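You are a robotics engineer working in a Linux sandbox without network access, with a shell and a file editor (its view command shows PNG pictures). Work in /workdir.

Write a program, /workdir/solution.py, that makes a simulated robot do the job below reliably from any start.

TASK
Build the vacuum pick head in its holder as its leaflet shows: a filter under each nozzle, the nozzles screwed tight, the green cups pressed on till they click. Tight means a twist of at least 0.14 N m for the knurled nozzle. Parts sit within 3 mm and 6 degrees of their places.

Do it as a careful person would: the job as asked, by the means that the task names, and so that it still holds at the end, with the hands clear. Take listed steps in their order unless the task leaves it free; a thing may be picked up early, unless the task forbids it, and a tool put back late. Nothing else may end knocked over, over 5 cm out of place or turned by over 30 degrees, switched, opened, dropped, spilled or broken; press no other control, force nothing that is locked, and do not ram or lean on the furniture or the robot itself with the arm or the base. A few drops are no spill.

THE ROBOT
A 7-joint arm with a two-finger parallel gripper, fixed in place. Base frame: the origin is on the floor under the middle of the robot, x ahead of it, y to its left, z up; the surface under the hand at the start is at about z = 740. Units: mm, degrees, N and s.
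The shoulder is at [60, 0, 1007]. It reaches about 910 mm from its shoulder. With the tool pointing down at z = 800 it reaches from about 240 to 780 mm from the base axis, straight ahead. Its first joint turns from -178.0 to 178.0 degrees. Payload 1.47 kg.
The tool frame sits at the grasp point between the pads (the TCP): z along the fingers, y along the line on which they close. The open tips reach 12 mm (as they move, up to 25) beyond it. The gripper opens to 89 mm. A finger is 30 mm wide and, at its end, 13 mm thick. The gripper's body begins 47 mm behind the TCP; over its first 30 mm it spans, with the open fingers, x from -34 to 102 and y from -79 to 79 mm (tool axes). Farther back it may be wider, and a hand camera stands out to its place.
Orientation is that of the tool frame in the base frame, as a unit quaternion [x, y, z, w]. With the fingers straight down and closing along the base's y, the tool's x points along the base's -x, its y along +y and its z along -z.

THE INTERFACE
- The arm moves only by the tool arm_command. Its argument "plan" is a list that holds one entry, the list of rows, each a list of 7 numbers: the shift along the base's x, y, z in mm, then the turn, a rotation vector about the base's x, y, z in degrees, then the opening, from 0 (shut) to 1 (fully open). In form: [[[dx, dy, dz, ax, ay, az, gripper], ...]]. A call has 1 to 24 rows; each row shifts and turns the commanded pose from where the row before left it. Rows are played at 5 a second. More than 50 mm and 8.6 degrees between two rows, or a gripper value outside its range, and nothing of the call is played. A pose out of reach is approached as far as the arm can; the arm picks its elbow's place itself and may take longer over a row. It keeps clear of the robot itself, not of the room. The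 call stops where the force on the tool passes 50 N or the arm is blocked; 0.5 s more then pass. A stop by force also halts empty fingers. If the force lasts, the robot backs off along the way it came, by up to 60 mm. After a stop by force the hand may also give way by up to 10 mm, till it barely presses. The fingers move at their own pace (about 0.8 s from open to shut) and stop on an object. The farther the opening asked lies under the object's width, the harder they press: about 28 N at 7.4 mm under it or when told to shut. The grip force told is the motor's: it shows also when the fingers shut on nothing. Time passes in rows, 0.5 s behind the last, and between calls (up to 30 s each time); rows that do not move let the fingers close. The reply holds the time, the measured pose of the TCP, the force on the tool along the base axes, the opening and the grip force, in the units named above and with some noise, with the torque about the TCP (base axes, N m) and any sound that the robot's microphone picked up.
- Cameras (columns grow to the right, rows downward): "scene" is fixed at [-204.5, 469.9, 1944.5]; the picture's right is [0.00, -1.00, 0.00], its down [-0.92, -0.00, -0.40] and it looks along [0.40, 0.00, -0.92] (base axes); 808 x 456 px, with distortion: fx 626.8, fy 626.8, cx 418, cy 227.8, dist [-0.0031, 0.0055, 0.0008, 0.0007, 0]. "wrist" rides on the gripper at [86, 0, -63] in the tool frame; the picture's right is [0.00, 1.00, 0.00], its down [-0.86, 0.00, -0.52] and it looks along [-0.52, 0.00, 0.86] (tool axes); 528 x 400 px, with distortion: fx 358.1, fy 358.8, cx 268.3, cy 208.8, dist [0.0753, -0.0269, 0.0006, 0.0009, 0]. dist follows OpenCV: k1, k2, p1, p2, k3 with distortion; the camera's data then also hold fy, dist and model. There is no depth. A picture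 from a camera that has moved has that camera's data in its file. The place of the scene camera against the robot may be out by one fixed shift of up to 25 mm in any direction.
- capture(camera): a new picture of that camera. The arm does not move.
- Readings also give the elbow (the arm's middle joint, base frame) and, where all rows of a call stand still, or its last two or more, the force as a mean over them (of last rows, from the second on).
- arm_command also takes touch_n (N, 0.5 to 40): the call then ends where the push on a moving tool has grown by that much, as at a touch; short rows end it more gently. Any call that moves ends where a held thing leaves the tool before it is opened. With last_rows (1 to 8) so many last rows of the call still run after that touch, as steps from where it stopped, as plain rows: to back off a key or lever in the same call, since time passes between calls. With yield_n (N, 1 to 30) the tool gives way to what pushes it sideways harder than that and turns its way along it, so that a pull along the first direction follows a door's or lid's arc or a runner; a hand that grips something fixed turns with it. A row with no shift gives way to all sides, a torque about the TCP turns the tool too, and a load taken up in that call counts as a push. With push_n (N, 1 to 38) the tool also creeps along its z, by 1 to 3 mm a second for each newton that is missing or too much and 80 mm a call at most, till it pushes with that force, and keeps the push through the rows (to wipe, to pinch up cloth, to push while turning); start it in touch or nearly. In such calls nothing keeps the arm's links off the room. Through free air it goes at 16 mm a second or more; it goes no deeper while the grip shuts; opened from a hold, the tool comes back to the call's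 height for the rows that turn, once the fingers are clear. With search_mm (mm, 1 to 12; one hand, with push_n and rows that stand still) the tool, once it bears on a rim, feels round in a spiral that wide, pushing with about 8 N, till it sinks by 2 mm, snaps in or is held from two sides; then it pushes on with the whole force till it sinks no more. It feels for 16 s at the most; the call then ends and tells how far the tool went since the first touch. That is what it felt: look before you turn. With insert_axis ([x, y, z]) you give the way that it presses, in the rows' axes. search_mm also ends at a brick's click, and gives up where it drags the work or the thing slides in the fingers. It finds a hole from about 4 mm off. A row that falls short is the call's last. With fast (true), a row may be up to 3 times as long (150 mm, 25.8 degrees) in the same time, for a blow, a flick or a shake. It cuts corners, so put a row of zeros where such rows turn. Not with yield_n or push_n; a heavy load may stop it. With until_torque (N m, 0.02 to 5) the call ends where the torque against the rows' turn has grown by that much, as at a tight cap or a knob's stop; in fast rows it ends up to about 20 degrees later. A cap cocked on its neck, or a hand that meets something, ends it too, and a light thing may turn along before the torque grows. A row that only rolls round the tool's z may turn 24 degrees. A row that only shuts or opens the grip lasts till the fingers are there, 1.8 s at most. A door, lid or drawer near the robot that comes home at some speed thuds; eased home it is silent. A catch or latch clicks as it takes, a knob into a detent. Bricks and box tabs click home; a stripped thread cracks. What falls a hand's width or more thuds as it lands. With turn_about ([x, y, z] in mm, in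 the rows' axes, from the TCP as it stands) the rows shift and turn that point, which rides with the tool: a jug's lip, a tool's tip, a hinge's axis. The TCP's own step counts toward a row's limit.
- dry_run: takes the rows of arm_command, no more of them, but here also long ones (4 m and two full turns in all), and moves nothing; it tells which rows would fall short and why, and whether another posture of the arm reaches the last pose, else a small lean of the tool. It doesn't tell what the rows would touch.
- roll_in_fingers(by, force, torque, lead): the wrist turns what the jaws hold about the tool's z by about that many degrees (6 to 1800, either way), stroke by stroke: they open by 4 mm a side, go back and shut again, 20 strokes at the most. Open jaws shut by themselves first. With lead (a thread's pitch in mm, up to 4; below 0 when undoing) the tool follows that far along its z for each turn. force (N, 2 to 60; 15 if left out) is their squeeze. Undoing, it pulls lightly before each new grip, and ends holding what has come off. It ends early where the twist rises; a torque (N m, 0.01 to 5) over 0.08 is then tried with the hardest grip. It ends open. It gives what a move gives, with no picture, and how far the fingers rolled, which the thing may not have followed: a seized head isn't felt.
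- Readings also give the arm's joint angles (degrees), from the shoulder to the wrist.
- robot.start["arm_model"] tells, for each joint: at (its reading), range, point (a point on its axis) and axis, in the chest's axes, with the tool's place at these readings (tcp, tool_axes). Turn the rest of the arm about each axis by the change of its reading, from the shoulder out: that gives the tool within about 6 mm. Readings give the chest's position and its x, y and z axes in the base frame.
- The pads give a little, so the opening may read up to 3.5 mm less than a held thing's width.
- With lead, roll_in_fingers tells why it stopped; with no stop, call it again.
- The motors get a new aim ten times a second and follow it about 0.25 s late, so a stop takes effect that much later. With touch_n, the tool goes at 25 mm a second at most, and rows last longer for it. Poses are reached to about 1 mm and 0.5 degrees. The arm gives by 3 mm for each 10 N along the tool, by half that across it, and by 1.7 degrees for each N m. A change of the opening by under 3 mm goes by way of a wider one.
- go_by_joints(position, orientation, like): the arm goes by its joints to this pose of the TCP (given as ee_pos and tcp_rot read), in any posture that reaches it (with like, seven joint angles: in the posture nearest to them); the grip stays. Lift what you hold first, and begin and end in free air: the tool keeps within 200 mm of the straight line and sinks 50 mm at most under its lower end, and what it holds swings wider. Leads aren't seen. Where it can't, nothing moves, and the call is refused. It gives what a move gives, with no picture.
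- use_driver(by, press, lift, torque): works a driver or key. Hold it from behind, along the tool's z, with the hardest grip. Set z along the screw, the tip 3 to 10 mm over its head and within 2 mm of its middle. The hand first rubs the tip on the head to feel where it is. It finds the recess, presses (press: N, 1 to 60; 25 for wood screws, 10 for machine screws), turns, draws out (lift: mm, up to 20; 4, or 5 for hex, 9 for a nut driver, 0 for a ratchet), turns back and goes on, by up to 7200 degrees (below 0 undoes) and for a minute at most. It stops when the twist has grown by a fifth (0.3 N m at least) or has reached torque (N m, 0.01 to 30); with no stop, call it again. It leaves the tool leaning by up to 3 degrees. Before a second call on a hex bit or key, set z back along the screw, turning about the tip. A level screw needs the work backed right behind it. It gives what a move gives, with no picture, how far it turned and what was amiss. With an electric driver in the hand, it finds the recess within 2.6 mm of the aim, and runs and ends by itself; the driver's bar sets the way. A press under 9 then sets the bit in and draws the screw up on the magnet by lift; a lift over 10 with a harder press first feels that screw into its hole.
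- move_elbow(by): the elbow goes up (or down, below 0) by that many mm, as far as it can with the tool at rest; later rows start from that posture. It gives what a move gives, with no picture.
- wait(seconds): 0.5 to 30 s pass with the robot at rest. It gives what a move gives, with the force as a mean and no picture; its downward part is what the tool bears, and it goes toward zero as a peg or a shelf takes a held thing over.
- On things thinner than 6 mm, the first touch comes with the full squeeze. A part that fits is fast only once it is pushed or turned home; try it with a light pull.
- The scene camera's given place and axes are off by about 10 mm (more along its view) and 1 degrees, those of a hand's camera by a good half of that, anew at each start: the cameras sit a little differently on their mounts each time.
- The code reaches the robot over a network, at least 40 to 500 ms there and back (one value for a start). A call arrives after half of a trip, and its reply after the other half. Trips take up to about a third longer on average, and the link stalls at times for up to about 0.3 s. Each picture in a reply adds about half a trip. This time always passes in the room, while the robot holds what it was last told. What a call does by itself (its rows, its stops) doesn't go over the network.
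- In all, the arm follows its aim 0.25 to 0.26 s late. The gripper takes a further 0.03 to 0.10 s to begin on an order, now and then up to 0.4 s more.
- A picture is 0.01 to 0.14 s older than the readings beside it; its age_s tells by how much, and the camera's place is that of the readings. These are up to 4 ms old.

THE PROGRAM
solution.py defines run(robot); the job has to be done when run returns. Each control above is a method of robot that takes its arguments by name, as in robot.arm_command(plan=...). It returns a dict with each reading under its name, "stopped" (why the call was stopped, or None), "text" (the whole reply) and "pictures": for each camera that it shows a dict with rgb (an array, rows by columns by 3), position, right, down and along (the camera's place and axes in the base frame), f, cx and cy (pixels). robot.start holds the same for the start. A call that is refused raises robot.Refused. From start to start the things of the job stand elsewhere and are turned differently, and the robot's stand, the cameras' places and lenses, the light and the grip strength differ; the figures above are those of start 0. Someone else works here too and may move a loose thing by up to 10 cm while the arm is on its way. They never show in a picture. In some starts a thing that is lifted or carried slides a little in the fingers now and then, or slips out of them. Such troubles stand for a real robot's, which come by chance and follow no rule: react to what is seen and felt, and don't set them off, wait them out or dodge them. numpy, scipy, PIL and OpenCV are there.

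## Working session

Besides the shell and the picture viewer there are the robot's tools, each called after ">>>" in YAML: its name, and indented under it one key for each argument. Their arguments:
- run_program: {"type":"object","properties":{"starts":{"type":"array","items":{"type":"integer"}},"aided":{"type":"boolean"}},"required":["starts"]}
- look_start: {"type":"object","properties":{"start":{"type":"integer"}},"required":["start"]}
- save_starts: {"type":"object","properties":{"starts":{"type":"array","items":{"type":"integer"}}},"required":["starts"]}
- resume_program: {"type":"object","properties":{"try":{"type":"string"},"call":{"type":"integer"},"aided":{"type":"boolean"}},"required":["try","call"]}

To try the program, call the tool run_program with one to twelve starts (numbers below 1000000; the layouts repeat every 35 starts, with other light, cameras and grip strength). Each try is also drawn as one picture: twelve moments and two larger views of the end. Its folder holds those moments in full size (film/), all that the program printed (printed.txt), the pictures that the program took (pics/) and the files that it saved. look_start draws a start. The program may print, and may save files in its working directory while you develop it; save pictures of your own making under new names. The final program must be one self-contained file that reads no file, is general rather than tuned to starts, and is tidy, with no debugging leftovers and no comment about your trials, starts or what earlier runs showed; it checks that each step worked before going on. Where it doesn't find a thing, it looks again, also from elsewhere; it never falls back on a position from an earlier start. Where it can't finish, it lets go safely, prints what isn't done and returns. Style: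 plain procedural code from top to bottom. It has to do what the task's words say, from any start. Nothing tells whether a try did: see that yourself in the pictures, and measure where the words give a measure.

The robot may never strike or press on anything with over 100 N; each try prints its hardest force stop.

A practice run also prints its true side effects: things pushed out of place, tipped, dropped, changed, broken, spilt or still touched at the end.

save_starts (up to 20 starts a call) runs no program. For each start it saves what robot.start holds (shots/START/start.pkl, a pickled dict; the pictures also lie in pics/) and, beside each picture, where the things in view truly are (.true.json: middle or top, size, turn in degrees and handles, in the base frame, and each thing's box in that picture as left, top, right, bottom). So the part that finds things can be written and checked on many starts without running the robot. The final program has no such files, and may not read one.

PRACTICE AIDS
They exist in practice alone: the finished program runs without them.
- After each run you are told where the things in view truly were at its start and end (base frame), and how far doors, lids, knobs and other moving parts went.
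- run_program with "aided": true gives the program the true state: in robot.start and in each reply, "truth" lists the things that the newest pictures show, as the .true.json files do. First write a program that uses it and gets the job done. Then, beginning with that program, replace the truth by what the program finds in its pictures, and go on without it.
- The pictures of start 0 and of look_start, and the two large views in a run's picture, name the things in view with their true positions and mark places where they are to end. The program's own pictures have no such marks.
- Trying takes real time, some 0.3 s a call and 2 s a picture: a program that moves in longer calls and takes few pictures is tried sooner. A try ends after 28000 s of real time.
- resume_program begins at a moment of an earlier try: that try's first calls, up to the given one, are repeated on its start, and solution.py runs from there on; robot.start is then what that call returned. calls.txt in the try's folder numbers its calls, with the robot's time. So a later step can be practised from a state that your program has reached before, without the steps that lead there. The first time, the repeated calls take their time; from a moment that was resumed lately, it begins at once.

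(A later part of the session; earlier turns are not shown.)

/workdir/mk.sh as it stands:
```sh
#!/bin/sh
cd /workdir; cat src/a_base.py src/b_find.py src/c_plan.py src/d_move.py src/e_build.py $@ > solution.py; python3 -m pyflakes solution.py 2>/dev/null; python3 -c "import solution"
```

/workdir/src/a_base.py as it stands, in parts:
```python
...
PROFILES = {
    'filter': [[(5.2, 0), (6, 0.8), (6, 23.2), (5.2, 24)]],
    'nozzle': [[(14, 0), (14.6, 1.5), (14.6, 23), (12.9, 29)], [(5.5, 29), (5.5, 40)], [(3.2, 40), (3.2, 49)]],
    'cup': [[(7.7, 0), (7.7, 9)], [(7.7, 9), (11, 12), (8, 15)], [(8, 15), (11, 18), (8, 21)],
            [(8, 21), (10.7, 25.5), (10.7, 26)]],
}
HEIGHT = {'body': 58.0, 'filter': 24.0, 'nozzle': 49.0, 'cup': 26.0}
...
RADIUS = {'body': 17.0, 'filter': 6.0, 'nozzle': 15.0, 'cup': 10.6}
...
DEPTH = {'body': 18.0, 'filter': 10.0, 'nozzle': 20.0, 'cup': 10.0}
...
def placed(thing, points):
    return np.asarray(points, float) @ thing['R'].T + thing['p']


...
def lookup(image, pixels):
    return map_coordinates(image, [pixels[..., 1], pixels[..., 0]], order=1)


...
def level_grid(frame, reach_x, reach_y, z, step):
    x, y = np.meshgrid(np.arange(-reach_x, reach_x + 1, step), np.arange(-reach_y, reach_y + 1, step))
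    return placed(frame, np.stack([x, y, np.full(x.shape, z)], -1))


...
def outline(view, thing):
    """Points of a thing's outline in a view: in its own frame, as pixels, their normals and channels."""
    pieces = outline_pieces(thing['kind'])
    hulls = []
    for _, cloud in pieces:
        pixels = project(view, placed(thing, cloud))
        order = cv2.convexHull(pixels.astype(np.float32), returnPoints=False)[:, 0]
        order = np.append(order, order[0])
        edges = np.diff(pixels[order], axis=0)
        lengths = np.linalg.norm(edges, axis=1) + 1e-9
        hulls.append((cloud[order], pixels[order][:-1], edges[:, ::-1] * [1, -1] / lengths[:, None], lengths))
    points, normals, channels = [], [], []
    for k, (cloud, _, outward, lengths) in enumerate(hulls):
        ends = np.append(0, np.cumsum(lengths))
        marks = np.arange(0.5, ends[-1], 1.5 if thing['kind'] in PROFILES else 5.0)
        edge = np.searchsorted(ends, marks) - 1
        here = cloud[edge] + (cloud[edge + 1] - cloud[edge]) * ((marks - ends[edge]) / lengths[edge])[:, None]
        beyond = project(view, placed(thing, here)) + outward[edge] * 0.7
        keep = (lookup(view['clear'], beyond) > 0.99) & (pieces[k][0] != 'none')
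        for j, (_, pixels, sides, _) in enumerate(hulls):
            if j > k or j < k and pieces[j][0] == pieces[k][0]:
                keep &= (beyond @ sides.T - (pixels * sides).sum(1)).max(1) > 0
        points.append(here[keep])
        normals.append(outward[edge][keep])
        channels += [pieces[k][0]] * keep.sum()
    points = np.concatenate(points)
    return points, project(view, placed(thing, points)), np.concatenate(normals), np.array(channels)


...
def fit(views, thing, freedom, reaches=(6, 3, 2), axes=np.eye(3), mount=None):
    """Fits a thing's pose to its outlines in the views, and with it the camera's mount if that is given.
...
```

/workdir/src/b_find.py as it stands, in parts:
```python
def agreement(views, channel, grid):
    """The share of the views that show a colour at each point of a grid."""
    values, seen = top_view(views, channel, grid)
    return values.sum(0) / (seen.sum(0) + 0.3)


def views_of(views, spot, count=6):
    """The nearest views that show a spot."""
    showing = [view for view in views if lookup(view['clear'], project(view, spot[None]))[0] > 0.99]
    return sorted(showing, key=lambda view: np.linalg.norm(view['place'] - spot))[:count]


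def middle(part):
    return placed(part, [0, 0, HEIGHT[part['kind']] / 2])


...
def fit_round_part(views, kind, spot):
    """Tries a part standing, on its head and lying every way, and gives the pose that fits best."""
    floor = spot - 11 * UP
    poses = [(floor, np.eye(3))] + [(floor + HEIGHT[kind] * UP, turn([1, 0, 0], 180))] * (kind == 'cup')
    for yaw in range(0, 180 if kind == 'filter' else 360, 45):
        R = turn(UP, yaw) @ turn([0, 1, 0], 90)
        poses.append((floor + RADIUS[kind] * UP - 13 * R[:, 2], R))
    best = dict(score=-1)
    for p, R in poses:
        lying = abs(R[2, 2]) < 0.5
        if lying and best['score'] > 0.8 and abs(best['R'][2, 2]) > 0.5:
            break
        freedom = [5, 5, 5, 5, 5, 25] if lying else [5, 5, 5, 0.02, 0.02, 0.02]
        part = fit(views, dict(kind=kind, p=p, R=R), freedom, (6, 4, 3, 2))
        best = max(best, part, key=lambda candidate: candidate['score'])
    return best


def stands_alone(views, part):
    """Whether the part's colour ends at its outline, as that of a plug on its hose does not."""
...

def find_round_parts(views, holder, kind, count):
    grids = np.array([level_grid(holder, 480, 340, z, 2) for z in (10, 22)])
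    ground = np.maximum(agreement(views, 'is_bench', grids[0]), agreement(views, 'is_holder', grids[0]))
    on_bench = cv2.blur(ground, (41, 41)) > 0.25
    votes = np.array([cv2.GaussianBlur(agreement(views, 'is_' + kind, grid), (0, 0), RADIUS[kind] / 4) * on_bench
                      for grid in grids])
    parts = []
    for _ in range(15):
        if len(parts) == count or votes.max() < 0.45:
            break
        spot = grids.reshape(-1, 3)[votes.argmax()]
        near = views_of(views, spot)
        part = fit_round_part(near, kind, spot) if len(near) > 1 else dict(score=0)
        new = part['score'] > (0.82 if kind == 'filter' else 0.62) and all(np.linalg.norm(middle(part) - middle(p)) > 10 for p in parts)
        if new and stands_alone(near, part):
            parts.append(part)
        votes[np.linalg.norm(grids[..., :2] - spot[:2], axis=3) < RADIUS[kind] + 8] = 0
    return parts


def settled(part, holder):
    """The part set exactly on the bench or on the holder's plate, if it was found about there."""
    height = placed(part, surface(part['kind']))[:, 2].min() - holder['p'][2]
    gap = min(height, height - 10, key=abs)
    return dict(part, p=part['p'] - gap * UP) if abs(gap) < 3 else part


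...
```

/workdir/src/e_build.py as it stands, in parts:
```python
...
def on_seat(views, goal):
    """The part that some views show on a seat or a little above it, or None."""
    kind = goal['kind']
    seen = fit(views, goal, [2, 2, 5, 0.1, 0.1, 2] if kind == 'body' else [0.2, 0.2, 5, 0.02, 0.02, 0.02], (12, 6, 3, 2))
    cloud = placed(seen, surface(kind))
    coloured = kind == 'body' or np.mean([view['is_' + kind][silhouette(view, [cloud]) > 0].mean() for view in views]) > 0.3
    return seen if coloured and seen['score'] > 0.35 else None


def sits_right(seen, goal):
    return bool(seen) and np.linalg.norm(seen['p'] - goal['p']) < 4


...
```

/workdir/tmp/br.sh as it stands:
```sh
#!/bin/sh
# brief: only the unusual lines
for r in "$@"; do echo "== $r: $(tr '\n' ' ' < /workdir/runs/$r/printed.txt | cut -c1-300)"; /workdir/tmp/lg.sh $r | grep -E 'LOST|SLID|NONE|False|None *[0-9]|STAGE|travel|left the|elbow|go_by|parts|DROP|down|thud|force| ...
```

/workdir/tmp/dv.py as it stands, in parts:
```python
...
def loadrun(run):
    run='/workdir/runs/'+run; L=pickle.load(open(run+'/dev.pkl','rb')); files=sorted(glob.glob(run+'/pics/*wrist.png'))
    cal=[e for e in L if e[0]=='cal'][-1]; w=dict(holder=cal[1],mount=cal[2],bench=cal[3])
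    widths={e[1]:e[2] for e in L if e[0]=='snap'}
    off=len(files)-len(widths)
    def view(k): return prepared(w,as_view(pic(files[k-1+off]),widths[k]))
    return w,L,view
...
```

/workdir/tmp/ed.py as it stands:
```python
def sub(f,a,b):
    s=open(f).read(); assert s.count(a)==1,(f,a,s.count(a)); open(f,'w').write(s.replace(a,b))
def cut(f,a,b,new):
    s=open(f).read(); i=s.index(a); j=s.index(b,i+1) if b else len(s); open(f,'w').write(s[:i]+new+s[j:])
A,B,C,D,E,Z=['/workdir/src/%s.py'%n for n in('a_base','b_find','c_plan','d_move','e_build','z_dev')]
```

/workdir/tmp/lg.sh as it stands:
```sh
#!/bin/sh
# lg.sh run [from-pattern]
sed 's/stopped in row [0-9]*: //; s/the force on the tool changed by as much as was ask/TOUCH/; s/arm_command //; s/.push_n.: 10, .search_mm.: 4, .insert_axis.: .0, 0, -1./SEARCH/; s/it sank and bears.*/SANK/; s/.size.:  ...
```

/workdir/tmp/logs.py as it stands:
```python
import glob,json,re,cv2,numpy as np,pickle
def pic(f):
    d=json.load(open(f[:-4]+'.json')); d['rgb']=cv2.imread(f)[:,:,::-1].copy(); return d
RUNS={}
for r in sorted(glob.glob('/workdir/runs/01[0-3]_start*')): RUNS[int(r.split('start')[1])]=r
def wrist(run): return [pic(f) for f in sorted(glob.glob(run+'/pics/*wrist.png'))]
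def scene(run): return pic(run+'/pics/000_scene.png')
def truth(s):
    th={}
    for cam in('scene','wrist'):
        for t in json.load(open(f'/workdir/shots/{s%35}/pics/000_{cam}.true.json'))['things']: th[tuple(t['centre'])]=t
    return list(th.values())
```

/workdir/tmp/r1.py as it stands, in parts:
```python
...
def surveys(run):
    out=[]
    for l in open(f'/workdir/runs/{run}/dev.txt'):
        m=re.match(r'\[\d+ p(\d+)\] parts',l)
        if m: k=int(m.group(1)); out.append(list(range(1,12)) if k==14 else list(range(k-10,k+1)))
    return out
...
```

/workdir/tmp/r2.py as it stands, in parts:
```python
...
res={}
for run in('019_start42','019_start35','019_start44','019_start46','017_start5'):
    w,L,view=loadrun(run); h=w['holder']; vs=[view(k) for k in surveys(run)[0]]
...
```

```bash
cd /workdir/tmp && cat > e1.py <<'EOF'
from ed import *
sub(B,"freedom, (6, 4, 3, 2))","freedom, (10, 8, 8, 5, 3, 2))")
cut(B,"def find_round_parts(","def settled(",'''def find_round_parts(views, holder, kind, count):
    """The parts of one kind that fit best among the spots on the bench which have their colour."""
    grids = np.array([level_grid(holder, 400, 340, z, 2) for z in (10, 22)])
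    ground = np.maximum(agreement(views, 'is_bench', grids[0]), agreement(views, 'is_holder', grids[0]))
    on_bench = cv2.blur(ground, (41, 41)) > 0.25
    votes = np.array([cv2.GaussianBlur(agreement(views, 'is_' + kind, grid), (0, 0), RADIUS[kind] / 4) * on_bench
                      for grid in grids])
    parts = []
    for _ in range(15):
        if votes.max() < 0.45 or sum(part['score'] > 0.87 for part in parts) >= count:
            break
        spot = grids.reshape(-1, 3)[votes.argmax()]
        votes[np.linalg.norm(grids[..., :2] - spot[:2], axis=3) < RADIUS[kind] + 8] = 0
        near = views_of(views, spot)
        if len(near) < 2:
            continue
        part = fit_round_part(near, kind, spot)
        new = all(np.linalg.norm(middle(part) - middle(other)) > 10 for other in parts)
        if new and part['score'] > (0.82 if kind == 'filter' else 0.62) and stands_alone(near, part):
            parts.append(part)
    return sorted(parts, key=lambda part: -part['score'])[:count]


''')
EOF
python3 e1.py; cat > r3.py <<'EOF'
from r1 import *
import time
runs=[r for r in sorted(os.listdir('/workdir/runs')) if r[:3] in sys.argv[2:]][int(sys.argv[1])::2]
for run in runs:
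    w,L,view=loadrun(run); h=w['holder']
    lines=open(f'/workdir/runs/{run}/dev.txt').read().split('\n'); n=0; done={k:0 for k in HEIGHT}; S=surveys(run); last=None
    for l in lines:
        m=re.search(r'put (\w+) True',l)
        if m: done[m.group(1)]+=1
        if '] parts' in l:
            vs=[view(k) for k in S[n]]; n+=1; out=''; t=time.time()
            if run=='019_start42' and n>3: continue
            for kind in PROFILES:
                ps=find_round_parts(vs,h,kind,3-done[kind]); 
                out+=' %s:'%kind[0]+','.join('%.0f%s'%(100*p['score'],'' if p['R'][2,2]>.9 else 'v' if p['R'][2,2]<-.9 else '-') for p in ps)+(' MISS' if len(ps)<3-done[kind] else '')
            print(run[2:].replace('_start',' '),n,out,'%.0fs'%(time.time()-t),flush=True)
EOF
(python3 r3.py 0 017 018 019 > o1.txt &); python3 r3.py 1 017 018 019 > o2.txt; sleep 5; cat o1.txt o2.txt
```

```text
7 10 1  f:100,100,98 n:94,92,91 c:98v,96,95 5s
7 15 1  f:100,100,100 n:98,95,94 c:97,96,95 4s
7 15 2  f:100,100,99 n:96,95,94 c:95,95,94 4s
7 15 3  f:100,100,99 n:97,96,94 c:96,95,95 4s
7 15 4  f:100,100,99 n:97,96,94 c:95,95,93 4s
7 15 5  f: n:95 c:97,96,95 4s
7 15 6  f: n: c:97-,96 5s
7 26 1  f:100,98,98 n:96,96,94 c:94,90,88 4s
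7 32 1  f:99,98,97 n:93,92,86 c:96v,92,90 10s
8 1 1  f:100,100,100 n:95,90,89 c:96,92,88 4s
8 1 2  f:99,99- n:94,92,89 c:94,92,84 4s
8 1 3  f: n:95,92,87 c:96,94,89 4s
8 1 4  f: n:94,89,88 c:95,94,89 3s
8 1 5  f: n: c:96,88,81v 3s
8 25 1  f:100,99,98 n:94,84,83 c:90,89,89 10s
8 25 2  f:100,100,97 n:92,85,84 c:87,87,86 11s
8 25 3  f:100,97 n:90,86,85 c:91,85,82 7s
8 25 4  f: n:88,84,81 c:89,89,88 5s
8 25 5  f: n: c:89-,87,87 5s
8 25 6  f: n: c:90-,86- 5s
8 29 1  f:100,98,97 n:96,92,78 c:94,89,88 7s
8 29 2  f:100-,96 n:95,94,73 c:96,89,86 7s
8 29 3  f: n:94,92,72 c:94,88,87 6s
8 29 4  f: n: c:96,90,89 3s
8 34 1  f:100,99,98 n:94,92,86 c:97,96,94 8s
8 34 2  f:100-,100 n:98,94,87 c:98,96,94 5s
8 34 3  f: n:97,94,85 c:99,97,96 4s
8 34 4  f: n: c:97v,95,93 3s
9 35 1  f:100,100,98 n:94,89,88 c:98,97,90 3s
9 35 2  f: n:81,79 c:98,98,82 6s
9 35 3  f: n:89 c:100,95,81 3s
9 37 1  f:100,100,99 n:96,91,89 c:98,86,86 4s
9 39 1  f:98,98,97 n:96,95,92 c:96,94,90 4s
9 41 1  f:100,100,97 n:96,95,94 c:95,93,87 4s
9 43 1  f:100,100,99 n:97,96,96 c:97,95,92 3s
9 45 1  f:100,100,97 n:96,94,92 c:98v,98,97 4s
7 11 1  f:100,100,94 n:95,95,95 c:96,84,75 6s
7 24 1  f:100,100,99 n:94,90,89 c:99,99v,96 4s
7 24 2  f: n: c:99v 3s
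7 27 1  f:100,99,99 n:95,94,93 c:96,96,93- 6s
7 27 2  f: n: c:90- 4s
7 5 1  f:100,99,98 n:92,91,86 c:95,91,90 10s
8 13 1  f:100,100,99 n:96,94,93 c:99,95,90 4s
8 13 2  f:100,99- n:97,94,92 c:99,94,91 4s
8 13 3  f: n:92,92 MISS c:97,96,89 5s
8 13 4  f: n:94,91 MISS c:99,96,89 5s
8 13 5  f: n: MISS c:96,94,91 7s
8 13 6  f: n: MISS c:97,91,91 6s
8 28 1  f:100,100,100 n:94,91,86 c:97,96,95 7s
8 28 2  f:100,100 n:93,90,90 c:96,95,91- 4s
8 28 3  f: n:92,92,74- c:96,91-,83 7s
8 28 4  f: n: c:97,96,92- 3s
8 30 1  f:100,100,98 n:96,93,91 c:98,96,92 3s
8 30 2  f:100,100- n:97,94,92 c:98,97,94 4s
8 30 3  f:99- n:97,94,92 c:98,97,96 3s
8 30 4  f: MISS n:97,95,92 c:98,98,94 3s
8 30 5  f: MISS n:97,96,93 c:97,96,94 4s
8 30 6  f: MISS n:97,96,92 c:96,94,91 4s
8 4 1  f:99,96,95 n:92,90,89 c:92,91,84 4s
8 4 2  f:99-,96 n:92,91,91 c:91,87,86 4s
8 4 3  f: n:91,90,85 c:92,87,86 4s
8 4 4  f: n:81- c:93,88,87 7s
8 4 5  f: n: c:88,86 MISS 3s
8 4 6  f: n: c: MISS 2s
8 4 7  f: n: c: MISS 2s
9 36 1  f:100,98,98 n:94,94,89 c:98,97,94 4s
9 36 2  f: n:92,92 c:95,95,94 3s
9 38 1  f:100,100,100 n:96,95,84 c:96,96,90 7s
9 38 2  f:97- n:96,92,90 c:97,94,88 4s
9 38 3  f:100- n:96,92,90 c:96,95,90 4s
9 40 1  f:100,99,97 n:95,94,90 c:98,96,95 4s
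9 42 1  f:100,99,99 n:90,89,86 c:98,95,92 12s
9 42 2  f:100 n:90,88,82 c:98,91,89 9s
9 42 3  f:94 n:93,87,83 c:98,92,92 8s
9 44 1  f:99,98,87 n:96,91,88 c:97,96,93 3s
9 46 1  f:100,100,98 n:97,95,94 c:96,95,76 4s
```

```bash
cd /workdir; ./mk.sh src/z_dev.py
```

```text
(no output)
```

>>> run_program:
  starts: [48,49,50,51,52,53,54,55,56,57,58,59]

```text
start 48: the program ran to its end; ended at 766 s after 284 calls; force stops 0; side effects: none; picture: runs/020_start48/film.png
truly, at the start (base frame, mm): pick head body middle [337.0, 365.0, 769.0], turned 42.0 degrees; bronze filter middle [492.0, 516.0, 752.0], turned 1.0 degrees; bronze filter middle [477.0, 586.0, 752.0], turned 112.0 degrees; bronze filter middle [354.0, 605.0, 752.0], turned -43.0 degrees; knurled nozzle middle [249.0, 460.0, 764.0], turned 29.0 degrees; suction cup middle [529.0, 371.0, 753.0], turned -10.0 degrees; knurled nozzle middle [518.0, 174.0, 764.0], turned -131.0 degrees; suction cup middle [422.0, 258.0, 753.0], turned 87.0 degrees; knurled nozzle middle [409.0, 566.0, 764.0], turned 113.0 degrees; suction cup middle [452.0, 216.0, 753.0], turned 34.0 degrees
truly, at the end (base frame, mm): pick head body middle [392.0, 464.0, 779.0], turned 135.0 degrees; knurled nozzle middle [353.0, 503.0, 823.0], turned 43.0 degrees; suction cup middle [432.0, 424.0, 851.0], turned -45.0 degrees; knurled nozzle middle [392.0, 464.0, 823.0], turned -96.0 degrees; suction cup middle [353.0, 503.0, 851.0], turned 133.0 degrees; knurled nozzle middle [432.0, 424.0, 823.0], turned 163.0 degrees; suction cup middle [392.0, 464.0, 851.0], turned 100.0 degrees; pick head leaflet middle [586.0, 657.0, 873.0], turned -45.0 degrees
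The pick head is built.

start 49: the program ran to its end; ended at 840 s after 293 calls; force stops 0; side effects: none; picture: runs/020_start49/film.png
truly, at the start (base frame, mm): pick head body middle [191.0, 463.0, 769.0], turned 105.0 degrees; bronze filter middle [57.0, 458.0, 752.0], turned 104.0 degrees; bronze filter middle [306.0, 387.0, 752.0], turned -162.0 degrees; bronze filter middle [40.0, 661.0, 752.0], turned 106.0 degrees; knurled nozzle middle [342.0, 502.0, 764.0], turned 3.0 degrees; suction cup middle [101.0, 476.0, 753.0], turned 27.0 degrees; knurled nozzle middle [343.0, 632.0, 764.0], turned 15.0 degrees; suction cup middle [278.0, 680.0, 753.0], turned -134.0 degrees; knurled nozzle middle [166.0, 654.0, 764.0], turned -75.0 degrees; suction cup middle [351.0, 410.0, 753.0], turned -141.0 degrees
truly, at the end (base frame, mm): pick head body middle [200.0, 555.0, 779.0], turned 0.0 degrees; knurled nozzle middle [144.0, 555.0, 823.0], turned 17.0 degrees; suction cup middle [144.0, 555.0, 851.0], turned -1.0 degrees; knurled nozzle middle [256.0, 556.0, 823.0], turned -15.0 degrees; suction cup middle [256.0, 556.0, 851.0], turned 94.0 degrees; knurled nozzle middle [200.0, 555.0, 823.0], turned -77.0 degrees; suction cup middle [200.0, 555.0, 851.0], turned -110.0 degrees; pick head leaflet middle [200.0, 829.0, 873.0], turned 0.0 degrees
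The pick head is built.

start 50: the program ran to its end; ended at 736 s after 259 calls; force stops 0; side effects: none; picture: runs/020_start50/film.png
truly, at the start (base frame, mm): pick head body middle [324.0, 354.0, 769.0], turned -67.0 degrees; bronze filter middle [76.0, 539.0, 752.0], turned 43.0 degrees; bronze filter middle [182.0, 519.0, 752.0], turned -139.0 degrees; bronze filter middle [140.0, 514.0, 752.0], turned -49.0 degrees; knurled nozzle middle [435.0, 279.0, 764.0], turned 138.0 degrees; suction cup middle [518.0, 486.0, 753.0], turned -130.0 degrees; knurled nozzle middle [413.0, 555.0, 764.0], turned 166.0 degrees; suction cup middle [503.0, 555.0, 753.0], turned 150.0 degrees; knurled nozzle middle [221.0, 768.0, 764.0], turned 68.0 degrees; suction cup middle [234.0, 468.0, 753.0], turned 27.0 degrees; blue hose plug middle [-93.0, 724.0, 747.0], turned 45.0 degrees; yellow hose plug middle [-65.0, 753.0, 747.0], turned 45.0 degrees; blue hose plug middle [-36.0, 781.0, 747.0], turned 45.0 degrees
truly, at the end (base frame, mm): pick head body middle [322.0, 534.0, 779.0], turned -45.0 degrees; knurled nozzle middle [322.0, 534.0, 823.0], turned 143.0 degrees; suction cup middle [322.0, 534.0, 851.0], turned -114.0 degrees; knurled nozzle middle [282.0, 573.0, 823.0], turned -157.0 degrees; suction cup middle [362.0, 495.0, 851.0], turned 145.0 degrees; knurled nozzle middle [362.0, 495.0, 823.0], turned 72.0 degrees; suction cup middle [282.0, 573.0, 851.0], turned 23.0 degrees; pick head leaflet middle [515.0, 727.0, 873.0], turned -45.0 degrees
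The pick head is built.

start 51: the program ran to its end; ended at 760 s after 253 calls; force stops 0; side effects: none; picture: runs/020_start51/film.png
truly, at the start (base frame, mm): pick head body middle [216.0, 360.0, 769.0], turned 124.0 degrees; bronze filter middle [443.0, 353.0, 752.0], turned -120.0 degrees; bronze filter middle [415.0, 292.0, 752.0], turned -106.0 degrees; bronze filter middle [371.0, 311.0, 752.0], turned -104.0 degrees; knurled nozzle middle [455.0, 524.0, 764.0], turned -153.0 degrees; suction cup middle [553.0, 547.0, 753.0], turned 34.0 degrees; knurled nozzle middle [588.0, 374.0, 764.0], turned 100.0 degrees; suction cup middle [575.0, 311.0, 753.0], turned 153.0 degrees; knurled nozzle middle [642.0, 321.0, 764.0], turned 25.0 degrees; suction cup middle [679.0, 533.0, 753.0], turned 119.0 degrees; blue hose plug middle [72.0, 296.0, 747.0], turned 90.0 degrees
truly, at the end (base frame, mm): pick head body middle [500.0, 456.0, 779.0], turned 0.0 degrees; knurled nozzle middle [500.0, 456.0, 823.0], turned 162.0 degrees; suction cup middle [444.0, 456.0, 851.0], turned 56.0 degrees; knurled nozzle middle [556.0, 456.0, 823.0], turned 69.0 degrees; suction cup middle [500.0, 456.0, 851.0], turned 154.0 degrees; knurled nozzle middle [444.0, 456.0, 823.0], turned 37.0 degrees; suction cup middle [556.0, 456.0, 851.0], turned 59.0 degrees; pick head leaflet middle [435.0, 708.0, 873.0], turned -5.0 degrees
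The pick head is built.

start 52: the program ran to its end; ended at 868 s after 312 calls; force stops 0; side effects: none; picture: runs/020_start52/film.png
truly, at the start (base frame, mm): pick head body middle [201.0, 402.0, 769.0], turned 30.0 degrees; bronze filter middle [96.0, 493.0, 752.0], turned 127.0 degrees; bronze filter middle [137.0, 514.0, 752.0], turned -158.0 degrees; bronze filter middle [389.0, 530.0, 752.0], turned 100.0 degrees; knurled nozzle middle [440.0, 214.0, 764.0], turned -177.0 degrees; suction cup middle [383.0, 578.0, 753.0], turned -70.0 degrees; knurled nozzle middle [329.0, 248.0, 764.0], turned 122.0 degrees; suction cup middle [441.0, 411.0, 753.0], turned -98.0 degrees; knurled nozzle middle [334.0, 603.0, 764.0], turned -110.0 degrees; suction cup middle [466.0, 492.0, 753.0], turned -130.0 degrees
truly, at the end (base frame, mm): pick head body middle [287.0, 499.0, 779.0], turned 135.0 degrees; knurled nozzle middle [247.0, 538.0, 823.0], turned -117.0 degrees; suction cup middle [326.0, 459.0, 851.0], turned -75.0 degrees; knurled nozzle middle [287.0, 499.0, 823.0], turned 147.0 degrees; suction cup middle [247.0, 538.0, 851.0], turned -62.0 degrees; knurled nozzle middle [326.0, 459.0, 823.0], turned -124.0 degrees; suction cup middle [287.0, 499.0, 851.0], turned -153.0 degrees; pick head leaflet middle [485.0, 672.0, 873.0], turned -47.0 degrees
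The pick head is built.

start 53: the program ran to its end; ended at 862 s after 309 calls; force stops 0; side effects: none; picture: runs/020_start53/film.png
truly, at the start (base frame, mm): pick head body middle [229.0, 476.0, 769.0], turned 56.0 degrees; bronze filter middle [233.0, 661.0, 752.0], turned -126.0 degrees; bronze filter middle [246.0, 633.0, 752.0], turned -49.0 degrees; bronze filter middle [356.0, 361.0, 752.0], turned -91.0 degrees; knurled nozzle middle [443.0, 266.0, 764.0], turned 124.0 degrees; suction cup middle [516.0, 514.0, 753.0], turned 35.0 degrees; knurled nozzle middle [588.0, 243.0, 764.0], turned 146.0 degrees; suction cup middle [708.0, 385.0, 753.0], turned -137.0 degrees; knurled nozzle middle [577.0, 414.0, 764.0], turned 45.0 degrees; suction cup middle [489.0, 479.0, 753.0], turned 112.0 degrees
truly, at the end (base frame, mm): pick head body middle [392.0, 463.0, 779.0], turned 135.0 degrees; knurled nozzle middle [392.0, 463.0, 823.0], turned 149.0 degrees; suction cup middle [353.0, 503.0, 851.0], turned 29.0 degrees; knurled nozzle middle [353.0, 503.0, 823.0], turned -100.0 degrees; suction cup middle [432.0, 424.0, 851.0], turned -161.0 degrees; knurled nozzle middle [432.0, 424.0, 823.0], turned 108.0 degrees; suction cup middle [392.0, 463.0, 851.0], turned 97.0 degrees; pick head leaflet middle [598.0, 631.0, 873.0], turned -44.0 degrees
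The pick head is built.

start 54: the program ran to its end; ended at 491 s after 238 calls; force stops 0; side effects: none; picture: runs/020_start54/film.png
truly, at the start (base frame, mm): pick head body middle [204.0, 672.0, 769.0], turned -29.0 degrees; bronze filter middle [446.0, 587.0, 752.0], turned 87.0 degrees; bronze filter middle [203.0, 468.0, 752.0], turned 49.0 degrees; bronze filter middle [261.0, 502.0, 752.0], turned -36.0 degrees; knurled nozzle middle [543.0, 498.0, 764.0], turned 128.0 degrees; suction cup middle [681.0, 341.0, 753.0], turned -174.0 degrees; knurled nozzle middle [471.0, 313.0, 764.0], turned 0.0 degrees; suction cup middle [363.0, 343.0, 753.0], turned 85.0 degrees; knurled nozzle middle [492.0, 523.0, 764.0], turned 37.0 degrees; suction cup middle [565.0, 444.0, 753.0], turned 24.0 degrees
truly, at the end (base frame, mm): pick head body middle [393.0, 463.0, 779.0], turned -45.0 degrees; bronze filter middle [432.0, 423.0, 810.0], turned 35.0 degrees; bronze filter middle [393.0, 462.0, 810.0], turned 34.0 degrees; bronze filter middle [354.0, 502.0, 810.0], turned -2.0 degrees; knurled nozzle middle [543.0, 498.0, 764.0], turned 128.0 degrees; suction cup middle [681.0, 341.0, 753.0], turned -174.0 degrees; knurled nozzle middle [471.0, 313.0, 764.0], turned 0.0 degrees; suction cup middle [363.0, 343.0, 753.0], turned 85.0 degrees; knurled nozzle middle [492.0, 523.0, 764.0], turned 37.0 degrees; suction cup middle [565.0, 444.0, 753.0], turned 24.0 degrees; pick head leaflet middle [586.0, 657.0, 873.0], turned -45.0 degrees
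Not done, still to be fitted: 1 x filter, 3 x nozzle, 3 x cup

start 55: the program ran to its end; ended at 745 s after 259 calls; force stops 0; side effects: none; picture: runs/020_start55/film.png
truly, at the start (base frame, mm): pick head body middle [510.0, 121.0, 769.0], turned -45.0 degrees; bronze filter middle [602.0, 296.0, 752.0], turned -104.0 degrees; bronze filter middle [570.0, 373.0, 752.0], turned -120.0 degrees; bronze filter middle [398.0, 280.0, 752.0], turned -22.0 degrees; knurled nozzle middle [491.0, 29.0, 764.0], turned 153.0 degrees; suction cup middle [582.0, -51.0, 753.0], turned -70.0 degrees; knurled nozzle middle [668.0, 272.0, 764.0], turned -128.0 degrees; suction cup middle [695.0, 181.0, 753.0], turned -14.0 degrees; knurled nozzle middle [422.0, 228.0, 764.0], turned 9.0 degrees; suction cup middle [754.0, 201.0, 753.0], turned -137.0 degrees
truly, at the end (base frame, mm): pick head body middle [534.0, 251.0, 779.0], turned -45.0 degrees; knurled nozzle middle [495.0, 290.0, 823.0], turned 139.0 degrees; suction cup middle [534.0, 251.0, 851.0], turned -65.0 degrees; knurled nozzle middle [534.0, 251.0, 823.0], turned -113.0 degrees; suction cup middle [495.0, 290.0, 851.0], turned -28.0 degrees; knurled nozzle middle [574.0, 211.0, 823.0], turned -67.0 degrees; suction cup middle [574.0, 211.0, 851.0], turned -13.0 degrees; pick head leaflet middle [709.0, 450.0, 873.0], turned -46.0 degrees
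The pick head is built.

start 56: the program ran to its end; ended at 847 s after 320 calls; force stops 0; side effects: none; picture: runs/020_start56/film.png
truly, at the start (base frame, mm): pick head body middle [178.0, 520.0, 769.0], turned -116.0 degrees; bronze filter middle [301.0, 679.0, 752.0], turned 10.0 degrees; bronze filter middle [93.0, 568.0, 752.0], turned -121.0 degrees; bronze filter middle [180.0, 754.0, 752.0], turned -147.0 degrees; knurled nozzle middle [471.0, 460.0, 764.0], turned 43.0 degrees; suction cup middle [261.0, 430.0, 753.0], turned -122.0 degrees; knurled nozzle middle [314.0, 300.0, 764.0], turned 13.0 degrees; suction cup middle [367.0, 611.0, 753.0], turned 144.0 degrees; knurled nozzle middle [269.0, 350.0, 764.0], turned -86.0 degrees; suction cup middle [380.0, 378.0, 753.0], turned 62.0 degrees
truly, at the end (base frame, mm): pick head body middle [322.0, 534.0, 779.0], turned -45.0 degrees; knurled nozzle middle [362.0, 494.0, 823.0], turned 88.0 degrees; suction cup middle [362.0, 494.0, 851.0], turned -11.0 degrees; knurled nozzle middle [322.0, 534.0, 823.0], turned 38.0 degrees; suction cup middle [283.0, 573.0, 851.0], turned 168.0 degrees; knurled nozzle middle [283.0, 573.0, 823.0], turned -52.0 degrees; suction cup middle [322.0, 534.0, 851.0], turned 77.0 degrees; pick head leaflet middle [515.0, 727.0, 873.0], turned -45.0 degrees
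The pick head is built.

start 57: the program ran to its end; ended at 815 s after 299 calls; force stops 0; side effects: none; picture: runs/020_start57/film.png
truly, at the start (base frame, mm): pick head body middle [386.0, 168.0, 769.0], turned 74.0 degrees; bronze filter middle [513.0, 382.0, 752.0], turned 172.0 degrees; bronze filter middle [555.0, 291.0, 752.0], turned 64.0 degrees; bronze filter middle [601.0, 268.0, 752.0], turned 141.0 degrees; knurled nozzle middle [743.0, -43.0, 764.0], turned -55.0 degrees; suction cup middle [545.0, -15.0, 753.0], turned -147.0 degrees; knurled nozzle middle [461.0, 22.0, 764.0], turned -85.0 degrees; suction cup middle [663.0, 73.0, 753.0], turned 168.0 degrees; knurled nozzle middle [603.0, -4.0, 764.0], turned -180.0 degrees; suction cup middle [485.0, 81.0, 753.0], turned 35.0 degrees
truly, at the end (base frame, mm): pick head body middle [534.0, 180.0, 779.0], turned -45.0 degrees; knurled nozzle middle [574.0, 141.0, 823.0], turned -71.0 degrees; suction cup middle [534.0, 180.0, 851.0], turned -132.0 degrees; knurled nozzle middle [494.0, 220.0, 823.0], turned -99.0 degrees; suction cup middle [494.0, 220.0, 851.0], turned 163.0 degrees; knurled nozzle middle [534.0, 180.0, 823.0], turned -148.0 degrees; suction cup middle [574.0, 141.0, 851.0], turned 31.0 degrees; pick head leaflet middle [729.0, 360.0, 873.0], turned -45.0 degrees
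The pick head is built.

start 58: the program ran to its end; ended at 703 s after 258 calls; force stops 0; side effects: none; picture: runs/020_start58/film.png
truly, at the start (base frame, mm): pick head body middle [132.0, 590.0, 769.0], turned -88.0 degrees; bronze filter middle [457.0, 468.0, 752.0], turned 161.0 degrees; bronze filter middle [352.0, 443.0, 752.0], turned -165.0 degrees; bronze filter middle [255.0, 561.0, 752.0], turned 121.0 degrees; knurled nozzle middle [341.0, 373.0, 764.0], turned 25.0 degrees; suction cup middle [272.0, 508.0, 753.0], turned 176.0 degrees; knurled nozzle middle [496.0, 303.0, 764.0], turned -171.0 degrees; suction cup middle [399.0, 387.0, 753.0], turned -4.0 degrees; knurled nozzle middle [341.0, 696.0, 764.0], turned -147.0 degrees; suction cup middle [502.0, 576.0, 753.0], turned -139.0 degrees
truly, at the end (base frame, mm): pick head body middle [357.0, 569.0, 779.0], turned -45.0 degrees; knurled nozzle middle [318.0, 609.0, 823.0], turned 72.0 degrees; suction cup middle [318.0, 609.0, 851.0], turned 171.0 degrees; knurled nozzle middle [357.0, 569.0, 823.0], turned -180.0 degrees; suction cup middle [357.0, 569.0, 851.0], turned 10.0 degrees; knurled nozzle middle [396.0, 530.0, 823.0], turned -92.0 degrees; suction cup middle [396.0, 530.0, 851.0], turned -125.0 degrees; pick head leaflet middle [538.0, 735.0, 873.0], turned -43.0 degrees
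The pick head is built.

start 59: the program ran to its end; ended at 838 s after 278 calls; force stops 0; side effects: none; picture: runs/020_start59/film.png
truly, at the start (base frame, mm): pick head body middle [159.0, 702.0, 769.0], turned 51.0 degrees; bronze filter middle [247.0, 430.0, 752.0], turned -127.0 degrees; bronze filter middle [392.0, 528.0, 752.0], turned -5.0 degrees; bronze filter middle [191.0, 408.0, 752.0], turned -85.0 degrees; knurled nozzle middle [503.0, 226.0, 764.0], turned -109.0 degrees; suction cup middle [329.0, 228.0, 753.0], turned 51.0 degrees; knurled nozzle middle [456.0, 494.0, 764.0], turned -68.0 degrees; suction cup middle [555.0, 280.0, 753.0], turned -89.0 degrees; knurled nozzle middle [505.0, 384.0, 764.0], turned 30.0 degrees; suction cup middle [354.0, 585.0, 753.0], turned 142.0 degrees; pick head leaflet middle [502.0, 646.0, 873.0], turned -47.0 degrees
truly, at the end (base frame, mm): pick head body middle [322.0, 463.0, 779.0], turned 135.0 degrees; knurled nozzle middle [283.0, 502.0, 823.0], turned -3.0 degrees; suction cup middle [322.0, 463.0, 851.0], turned 76.0 degrees; knurled nozzle middle [322.0, 463.0, 823.0], turned -92.0 degrees; suction cup middle [362.0, 423.0, 851.0], turned -118.0 degrees; knurled nozzle middle [362.0, 423.0, 823.0], turned 16.0 degrees; suction cup middle [283.0, 502.0, 851.0], turned 146.0 degrees; pick head leaflet middle [502.0, 646.0, 873.0], turned -47.0 degrees
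The pick head is built.
```

```bash
cd /workdir && tmp/lg.sh 020_start54 | sed -n '2,60p' | cut -c1-140; tmp/br.sh 020_start48 020_start49 020_start50 020_start51 020_start52 020_start53 020_start55 020_start56 020_start57 020_start58 020_start59 | grep -v 'go_by\|elbow\|p14\] parts\|sits [a-z]* 3 False' | cut -c1-100
```

```text
[42 p14] parts b[204 672 739] f[261 501 739] f[203 468 739] f[446 587 739] n[471 312 739] n[492 522 739] n[544 497 739] c[565 443 739] c[362
[42 p14] plan body c2 t0 [-0. 0. 55.] ['0', '0'] 
[46 p15] seen body [204. 672. 739.4] [ 0.5 -0. -0. ] 0.74
[50 p15] pick [ 1.4 0. -2.5] 34.0 [ 65 56 25 57 -22 72 -64]
[56 p15] aim [-0.8 -0.2 0.3] [ 34 30 23 102 -15 50 -71]
[57 p15] {'touch_n': 8} t 106.5 [393.4 462.4 801.9] F [0.0, 0.1, -3.2] w 34.0 TOUCH [] 
[57 p15] put body True [-0.4 0.3 -0.1]
[67 p18] sits body 3 True [-0.1 0.7 0.2] 0.83
[67 p18] plan filter c6 t0 [-0. 0. 41.] ['0', '0'] 
[71 p19] seen filter [202.5 467.5 739.4] [ 0.4 -0.3 0. ] 1.00
[74 p20] seen filter [203. 467.2 739.4] [ 0.1 -0.1 -0. ] 1.00
[76 p20] pick [0.6 0. 0. ] 12.2 [ 59 15 14 122 -5 44 7]
[78 p21] held [ 0.6 0. 41. ] same 1.00
[80 p21] aim [ 0.2 -0.1 -0.5] [ 50 26 5 102 -3 53 1]
[81 p21] {'touch_n': 8} t 154.0 [391.9 462.6 846.6] F [-1.4, -0.9, 1.0] w 12.2 TOUCH [] 
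[82 p21] {SEARCH} t 157.0 [391.7 462.2 838.5] F [-1.1, -0.4, 0.1] w 12.2 SANK
[82 p21] put filter True [-0.1 -0.7 0.1]
[85 p22] sits filter 1 True [ 0.3 -0.2 0.4] 0.51
[85 p22] plan filter c6 t0 [-0. 0. 41.] ['0', '0'] 
[89 p23] seen filter [260.9 501.3 739.4] [-0.1 -0.2 -0. ] 1.00
[92 p24] seen filter [260.8 501.1 739.4] [ 0.1 -0.2 0. ] 0.99
[94 p24] pick [-0.9 0. -1.4] 11.9 [ 61 22 8 111 -4 47 41]
[97 p25] held [-0.9 0. 39.6] same 1.00
[101 p25] aim [-0.2 -0.4 -0.6] [54 28 7 98 -4 53 8]
[102 p25] {'touch_n': 8} t 193.8 [352.2 503.4 844.2] F [0.6, -1.1, -0.2] w 11.9 TOUCH [] 
[103 p25] {SEARCH} t 211.4 [353.8 500.2 835.8] F [-6.2, 12.1, 6.2] w 12.0 None [] 
[103 p25] put filter True [ 0.5 -2.5 -1.3]
[106 p26] sits filter 1 True [ 0.5 -0.5 -0.2] 0.51
[106 p26] plan filter c8 t0 [-0. 0. 41.] ['0', '0'] 
[109 p27] seen filter [446.2 586.7 739.4] [-0.1 -0.5 -0. ] 1.00
[112 p28] seen filter [446.1 586.3 739.4] [ 0.3 -0.3 0. ] 0.96
[114 p28] pick [0.8 0. 0.2] 12.0 [ 51 58 13 50 -11 72 -29]
[116 p29] held [ 0.8 0. 41.2] same 0.89
[118 p29] aim [-0.4 0.2 0.2] [ 43 24 6 104 -4 51 6]
[119 p29] {'touch_n': 8} t 242.2 [431.5 422.2 845.8] F [-0.2, -0.5, -0.8] w 12.0 TOUCH [] 
[120 p29] {SEARCH} t 259.8 [432.8 422. 836.5] F [-1.8, 1.1, 8.2] w 12.0 None [] 
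[120 p29] put filter True [ 2. -0.6 -2.2]
[123 p30] sits filter 1 True [ 1.1 -1.2 -0.1] 0.62
[129 p33] sits body 3 True [ 1. -1. -0.2] 0.82
[129 p33] sits filter 3 True [ 0.9 -1.1 -0. ] 0.47
[129 p33] sits filter 3 False [-0.1 -0.1 5.1] 0.44
[129 p33] sits filter 3 True [ 1.1 -1. 0.2] 0.63
[163 p44] parts n[471 312 739] n[492 522 739] n[544 497 739] c[363 342 739] c[565 443 739] c[682 340 739]
[171 p47] sits filter 3 False [-0.2 -0.3 4.5] 0.46
[171 p47] plan filter c7 t0 [-0. 0. 41.] ['0', '0'] 
[174 p48] seen filter [352.5 502.2 802.1] [ 2.7 0.9 -0. ] 0.60
[177 p49] seen filter [355.2 503.2 802.1] [ 0.9 1. -0. ] 0.45
[179 p49] pick [1.4 0. 0.3] 11.7 [ 42 27 21 94 -11 61 12]
[181 p50] held [ 1.4 0. 41.3] same 1.00
[185 p50] aim [ 0.6 -0.7 0.6] [ 42 29 20 98 -12 55 12]
[186 p50] {'touch_n': 8} t 378.7 [352.5 501.8 852.7] F [0.0, -0.1, 0.4] w 11.7 TOUCHe [] 
[187 p50] {SEARCH} t 393.4 [355.7 504.4 840.3] F [-1.5, 0.3, 1.6] w 11.6 SANK
[187 p50] put filter True [3.7 2.5 1.6]
[190 p51] sits filter 1 True [ 1.3 -0.9 0.1] 0.56
[196 p54] sits body 3 True [ 0.9 -1. -0.4] 0.83
[196 p54] sits filter 3 True [ 0.8 -1.1 -0.2] 0.53
[196 p54] sits filter 3 True [ 0.3 -1.2 0.1] 0.63
[196 p54] sits filter 3 False [-0. 0.2 4.6] 0.46
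[199 p54] go_by_joints {} t 418.7 [428.8 498. 980.7] F [0.2, 0.6, -0.2] w 88.8 None [] 
== 020_start48: The pick head is built. 
[141 p38] seen nozzle [249.5 460.1 739.8] LOST 0.00
[141 p38] pick None 40.1 [ 63 16 4 121 -2 42 -1]
[168 p49] parts n[175 512 740] n[409 567 740] c[422 259 740] c[453 217 740] c[530 373 740]
[270 p74] held [-0.4 0. 35.1] SLID [ 0. 0.2 -1. ] 0.0 0.99
== 020_start49: The pick head is built. 
[120 p35] {} t 259.8 [165.1 653.9 828.2] F [0.2, 0.6, -0.2] w 0.0 the held thing left the tool; the 
[120 p35] pick None 0.0 [79 47 3 72 -2 62 2]
[147 p46] parts n[344 631 740] n[165 654 740] n[343 502 740] c[352 410 740] c[101 476 740] c[279 680
[279 p75] held [ 1.1 0. 36. ] SLID [ 0.2 -0.3 1.1] 0.0 0.90
== 020_start50: The pick head is built. 
[179 p44] held [-6.6 0. 33.1] SLID [-0.5 -0.1 1.4] 0.0 0.72
[228 p55] held [-0.4 0. 33. ] SLID [-0. -0.4 -1. ] 0.0 0.94
== 020_start51: The pick head is built. 
[240 p59] held [-9.7 0. 33.4] SLID [ 0.6 -0. -1.1] 0.0 1.00
== 020_start52: The pick head is built. 
[150 p38] seen nozzle [441.4 213.2 739.6] LOST 0.00
[150 p38] pick None 40.1 [ 58 7 -28 134 5 39 -4]
[184 p49] parts n[351 193 740] n[335 603 740] c[467 492 740] c[384 578 740] c[442 411 740]
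== 020_start53: The pick head is built. 
[174 p42] seen nozzle [576.3 414.4 739.2] LOST 0.00
[174 p42] pick None 39.8 [35 46 6 73 -5 61 1]
[206 p53] parts n[623 432 739] c[707 385 739] c[515 514 739] c[488 480 739]
[225 p59] held [ 1.5 0. 34.5] SLID [-0.2 -0.2 1.1] 0.0 0.90
== 020_start55: The pick head is built. 
== 020_start56: The pick head is built. 
[241 p57] seen cup [260.7 430.1 740. ] LOST 0.00
[241 p57] pick None 31.3 [ 36 14 29 126 -10 42 -8]
[272 p68] parts c[240 502 751]az-0.0
[282 p71] plan cup c42 t-90 [18.5 0. 23. ] ['14', '0'] STAGE
[296 p73] down cup True [217.7 467.9 750.8] [ 71 16 2 121 -1 43 104]
== 020_start57: The pick head is built. 
[50 p15] put body False [-0.7 0.7 7.9]
[84 p26] parts b[536 179 749] f[556 291 739] f[602 268 739] f[515 382 739] n[462 21 739] n[745 -44 7
== 020_start58: The pick head is built. 
== 020_start59: The pick head is built. 
[236 p56] plan cup c65 t-130 [ 5.2 0. 11.1] ['50', '40'] STAGE
[252 p58] down cup True [ 73.5 460.4 758.6] [ 86 25 26 118 -52 69 -36]
```

```bash
cd /workdir/tmp && cat > e1.py <<'EOF'
from ed import *
sub(A,"        keep = (lookup(view['clear'], beyond) > 0.99) & (pieces[k][0] != 'none')\n",
"        keep = (lookup(view['clear'], beyond) > 0.99) & (pieces[k][0] != 'none') & (here[:, 2] >= thing.get('sunk', 0))\n")
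cut(E,"    seen = fit(views, goal, [2, 2, 5, 0.1","    cloud = placed(seen","""    freedom = [2, 2, 5, 0.1, 0.1, 2] if kind == 'body' else [0.7, 0.7, 5, 0.02, 0.02, 0.02]
    seen = fit(views, dict(goal, sunk=(DEPTH[kind] + 1) * (kind == 'filter')), freedom, (12, 6, 3, 2))
""")
EOF
python3 e1.py; cat > q9.py <<'EOF'
from dv import *
import re,os
res={}
for run in sorted(os.listdir('/workdir/runs'))[int(sys.argv[1])::2]:
    if run[:3] not in('019','020') or run=='019_start42': continue
    w,L,view=loadrun(run); h=w['holder']
    n={int(m.group(1)):int(m.group(2)) for m in re.finditer(r'p(\d+)\]  sits \w+ (\d)',open(f'/workdir/runs/{run}/dev.txt').read())}
    for e in L:
        if e[0]=='sits' and e[2]['kind']!='body':
            k=e[1]; vs=[view(j) for j in range(k-n[k]+1,k+1)]; s=on_seat(vs,e[2])
            if bool(s)!=bool(e[3]): print('differs',run,k)
            if s: res.setdefault((s['kind'],n[k]),[]).append((s['score'],*((s['p']-e[2]['p'])@h['R']),np.linalg.norm(s['p']-e[2]['p'])))
for k,v in res.items():
    v=np.array(v); print(k,len(v),'score',np.percentile(v[:,0],[0,50,100]),'dz',np.percentile(v[:,3],[0,50,100]),'xy',abs(v[:,1:3]).max(0),'d',np.sort(v[:,4])[-3:])
EOF
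(python3 q9.py 0 > o1.txt &); python3 q9.py 1; sleep 3; cat o1.txt
```

```text
('filter', 1) 33 score [0.8  0.86 1.  ] dz [-1.99 -0.9   2.  ] xy [1.2  0.58] d [1.99 2.03 2.33]
('filter', 3) 33 score [0.75 0.88 0.99] dz [-0.31  0.07  0.49] xy [1.38 1.21] d [1.34 1.49 1.59]
('nozzle', 1) 33 score [0.7  0.84 0.91] dz [-3.36 -1.61 -0.18] xy [0.84 0.94] d [2.85 2.91 3.45]
('nozzle', 3) 33 score [0.76 0.82 0.86] dz [-1.79 -1.01 -0.39] xy [1.23 0.88] d [1.77 1.9  1.92]
('cup', 1) 33 score [0.8  0.93 0.99] dz [-1.61 -0.16  1.95] xy [1.67 1.03] d [1.48 1.7  2.62]
('cup', 3) 33 score [0.74 0.85 0.94] dz [1.25 1.7  2.28] xy [1.03 0.97] d [2.26 2.31 2.35]
('filter', 1) 37 score [0.81 0.86 1.  ] dz [-2.03 -0.2   1.8 ] xy [1.73 0.33] d [1.77 2.04 2.22]
('filter', 3) 41 score [0.83 0.9  0.99] dz [-0.15  0.21  1.01] xy [1.72 0.98] d [1.7  1.71 1.76]
('nozzle', 1) 33 score [0.62 0.81 0.93] dz [-2.97 -1.56 -0.43] xy [1.06 1.21] d [2.68 3.07 3.08]
('nozzle', 3) 33 score [0.73 0.82 0.85] dz [-1.38 -0.82 -0.34] xy [1.16 0.74] d [1.49 1.53 1.55]
('cup', 1) 33 score [0.75 0.91 0.98] dz [-1.48 -0.2   2.23] xy [1.66 1.24] d [1.58 2.05 2.65]
('cup', 3) 33 score [0.65 0.87 0.93] dz [1.1  1.62 2.68] xy [0.77 0.92] d [2.41 2.59 2.86]
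```

```bash
cd /workdir && sed -i "s/np.linalg.norm(seen\['p'\] - goal\['p'\]) < 4/np.linalg.norm(seen['p'] - goal['p']) < 5/" src/e_build.py && for r in runs/01[789]* runs/020*; do tmp/lg.sh $(basename $r); done > tmp/all.txt; python3 - <<'EOF'
import re,collections
L=open('/workdir/tmp/all.txt').read().split('\n'); c=collections.Counter(); rows=[]
for i,l in enumerate(L):
    m=re.search(r'put (\w+) (True|False) (.*)',l)
    if m:
        s='SEARCH' in L[i-1]; key=(m.group(1),m.group(2),'direct' if not s else 'SANK' if 'SANK' in L[i-1] else 'search-other'); c[key]+=1
        if key[2]=='search-other': rows.append(m.group(1)+' '+L[i-1].split('} t')[1][:110]+m.group(3))
for k in sorted(c): print(k,c[k])
print('\n'.join(rows[:30]))
EOF
```

```text
('body', 'False', 'SANK') 1
('body', 'True', 'direct') 38
('body', 'True', 'search-other') 2
('cup', 'False', 'direct') 2
('cup', 'True', 'SANK') 2
('cup', 'True', 'direct') 105
('filter', 'False', 'direct') 1
('filter', 'False', 'search-other') 5
('filter', 'True', 'SANK') 32
('filter', 'True', 'direct') 74
('filter', 'True', 'search-other') 13
('nozzle', 'False', 'direct') 1
('nozzle', 'True', 'SANK') 7
('nozzle', 'True', 'direct') 99
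('nozzle', 'True', 'search-other') 4
filter  238.8 [362.8 425.2 835.7] F [-1.1, -0.6, 8.3] w 11.7 None [] [ 1. 2.2 -5. ]
nozzle  553.3 [362.2 424.9 835.2] F [-1.0, 1.0, 8.4] w 27.6 None [] [ 0.4 0.2 -1.1]
body  130.3 [306.2 407.5 803.9] F [12.1, -8.9, 6.7] w 34.1 None [] [-0.3 0.1 0.2]
filter  366.4 [575.8 210. 836.3] F [-0.6, 8.6, 8.5] w 11.9 None [] [ 0.7 -0.9 -2.6]
nozzle  647.9 [317.6 466.8 836. ] F [-5.4, 12.5, 5.0] w 27.6 None [] [ 0.7 -0.6 1.4]
filter  286.1 [565.8 218.3 833.6] F [-1.7, 8.7, 5.0] w 12.1 None [] [ 1.5 -0.4 -5.4]
nozzle  817.9 [574.1 211.8 834.9] F [-1.0, 1.5, 3.1] w 29.6 None [] [-1.5 0.5 -1.2]
filter  290.5 [ 506.3 -211.9 837.8] F [1.1, 0.0, 5.7] w 12.2 None [] [ 3. 0. -1.6]
filter  258.9 [508.1 284.4 840.5] F [-0.8, 4.7, 7.3] w 13.4 None [] [-0.3 -1.9 1.6]
filter  504.8 [502.2 283.7 850.8] F [-1.8, 2.6, 6.0] w 14.1 None [] [ 0.4 2.2 11.3]
filter  630.7 [503.5 282.1 852.2] F [0.6, -2.7, 7.2] w 13.6 None [] [ 1.6 -0. 11.7]
filter  756.8 [504.2 281.9 852.8] F [0.6, -0.5, 7.6] w 14.0 None [] [ 1.1 0.2 11.3]
filter  885.7 [503.3 281.7 850.3] F [-1.0, -0.3, 6.9] w 13.9 None [] [ 0.9 0.4 11.9]
filter  194.5 [351.3 571.9 834.2] F [-1.5, -6.8, 8.7] w 11.4 None [] [ 0.8 1.9 -3.1]
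filter  160.3 [534.1 248.1 839.4] F [-1.8, 8.3, 8.2] w 11.8 None [] [ 0.6 -2.2 -1.4]
filter  199.3 [317.3 606.3 835.9] F [1.2, 7.8, 6.4] w 11.5 None [] [ 0.1 -2.4 -2.5]
filter  197.5 [282. 571.5 835.1] F [-2.0, 2.7, 10.7] w 11.8 None [] [ 1.2 -1.9 -0.9]
filter  164.2 [501.9 455.2 834.9] F [-3.2, 1.8, 7.6] w 11.5 None [] [ 2. 0.7 -2.1]
nozzle  292.6 [499.2 455. 833. ] F [-3.3, -3.4, 13.5] w 27.7 None [] [ 0.2 -0.2 -0.1]
filter  211.4 [353.8 500.2 835.8] F [-6.2, 12.1, 6.2] w 12.0 None [] [ 0.5 -2.5 -1.3]
filter  259.8 [432.8 422. 836.5] F [-1.8, 1.1, 8.2] w 12.0 None [] [ 2. -0.6 -2.2]
body  206.1 [533.1 181. 801.4] F [2.3, 2.5, 2.2] w 34.1 None [] [-0.3 -0.9 -2.8]
filter  219.6 [398.4 529.1 835.7] F [-1.0, 2.6, 8.1] w 12.1 None [] [ 0.8 0.5 -2.1]
filter  183.3 [323.7 462.6 837. ] F [-6.6, 3.5, 5.7] w 12.0 None [] [ 2.9 -0.1 -0.8]
```

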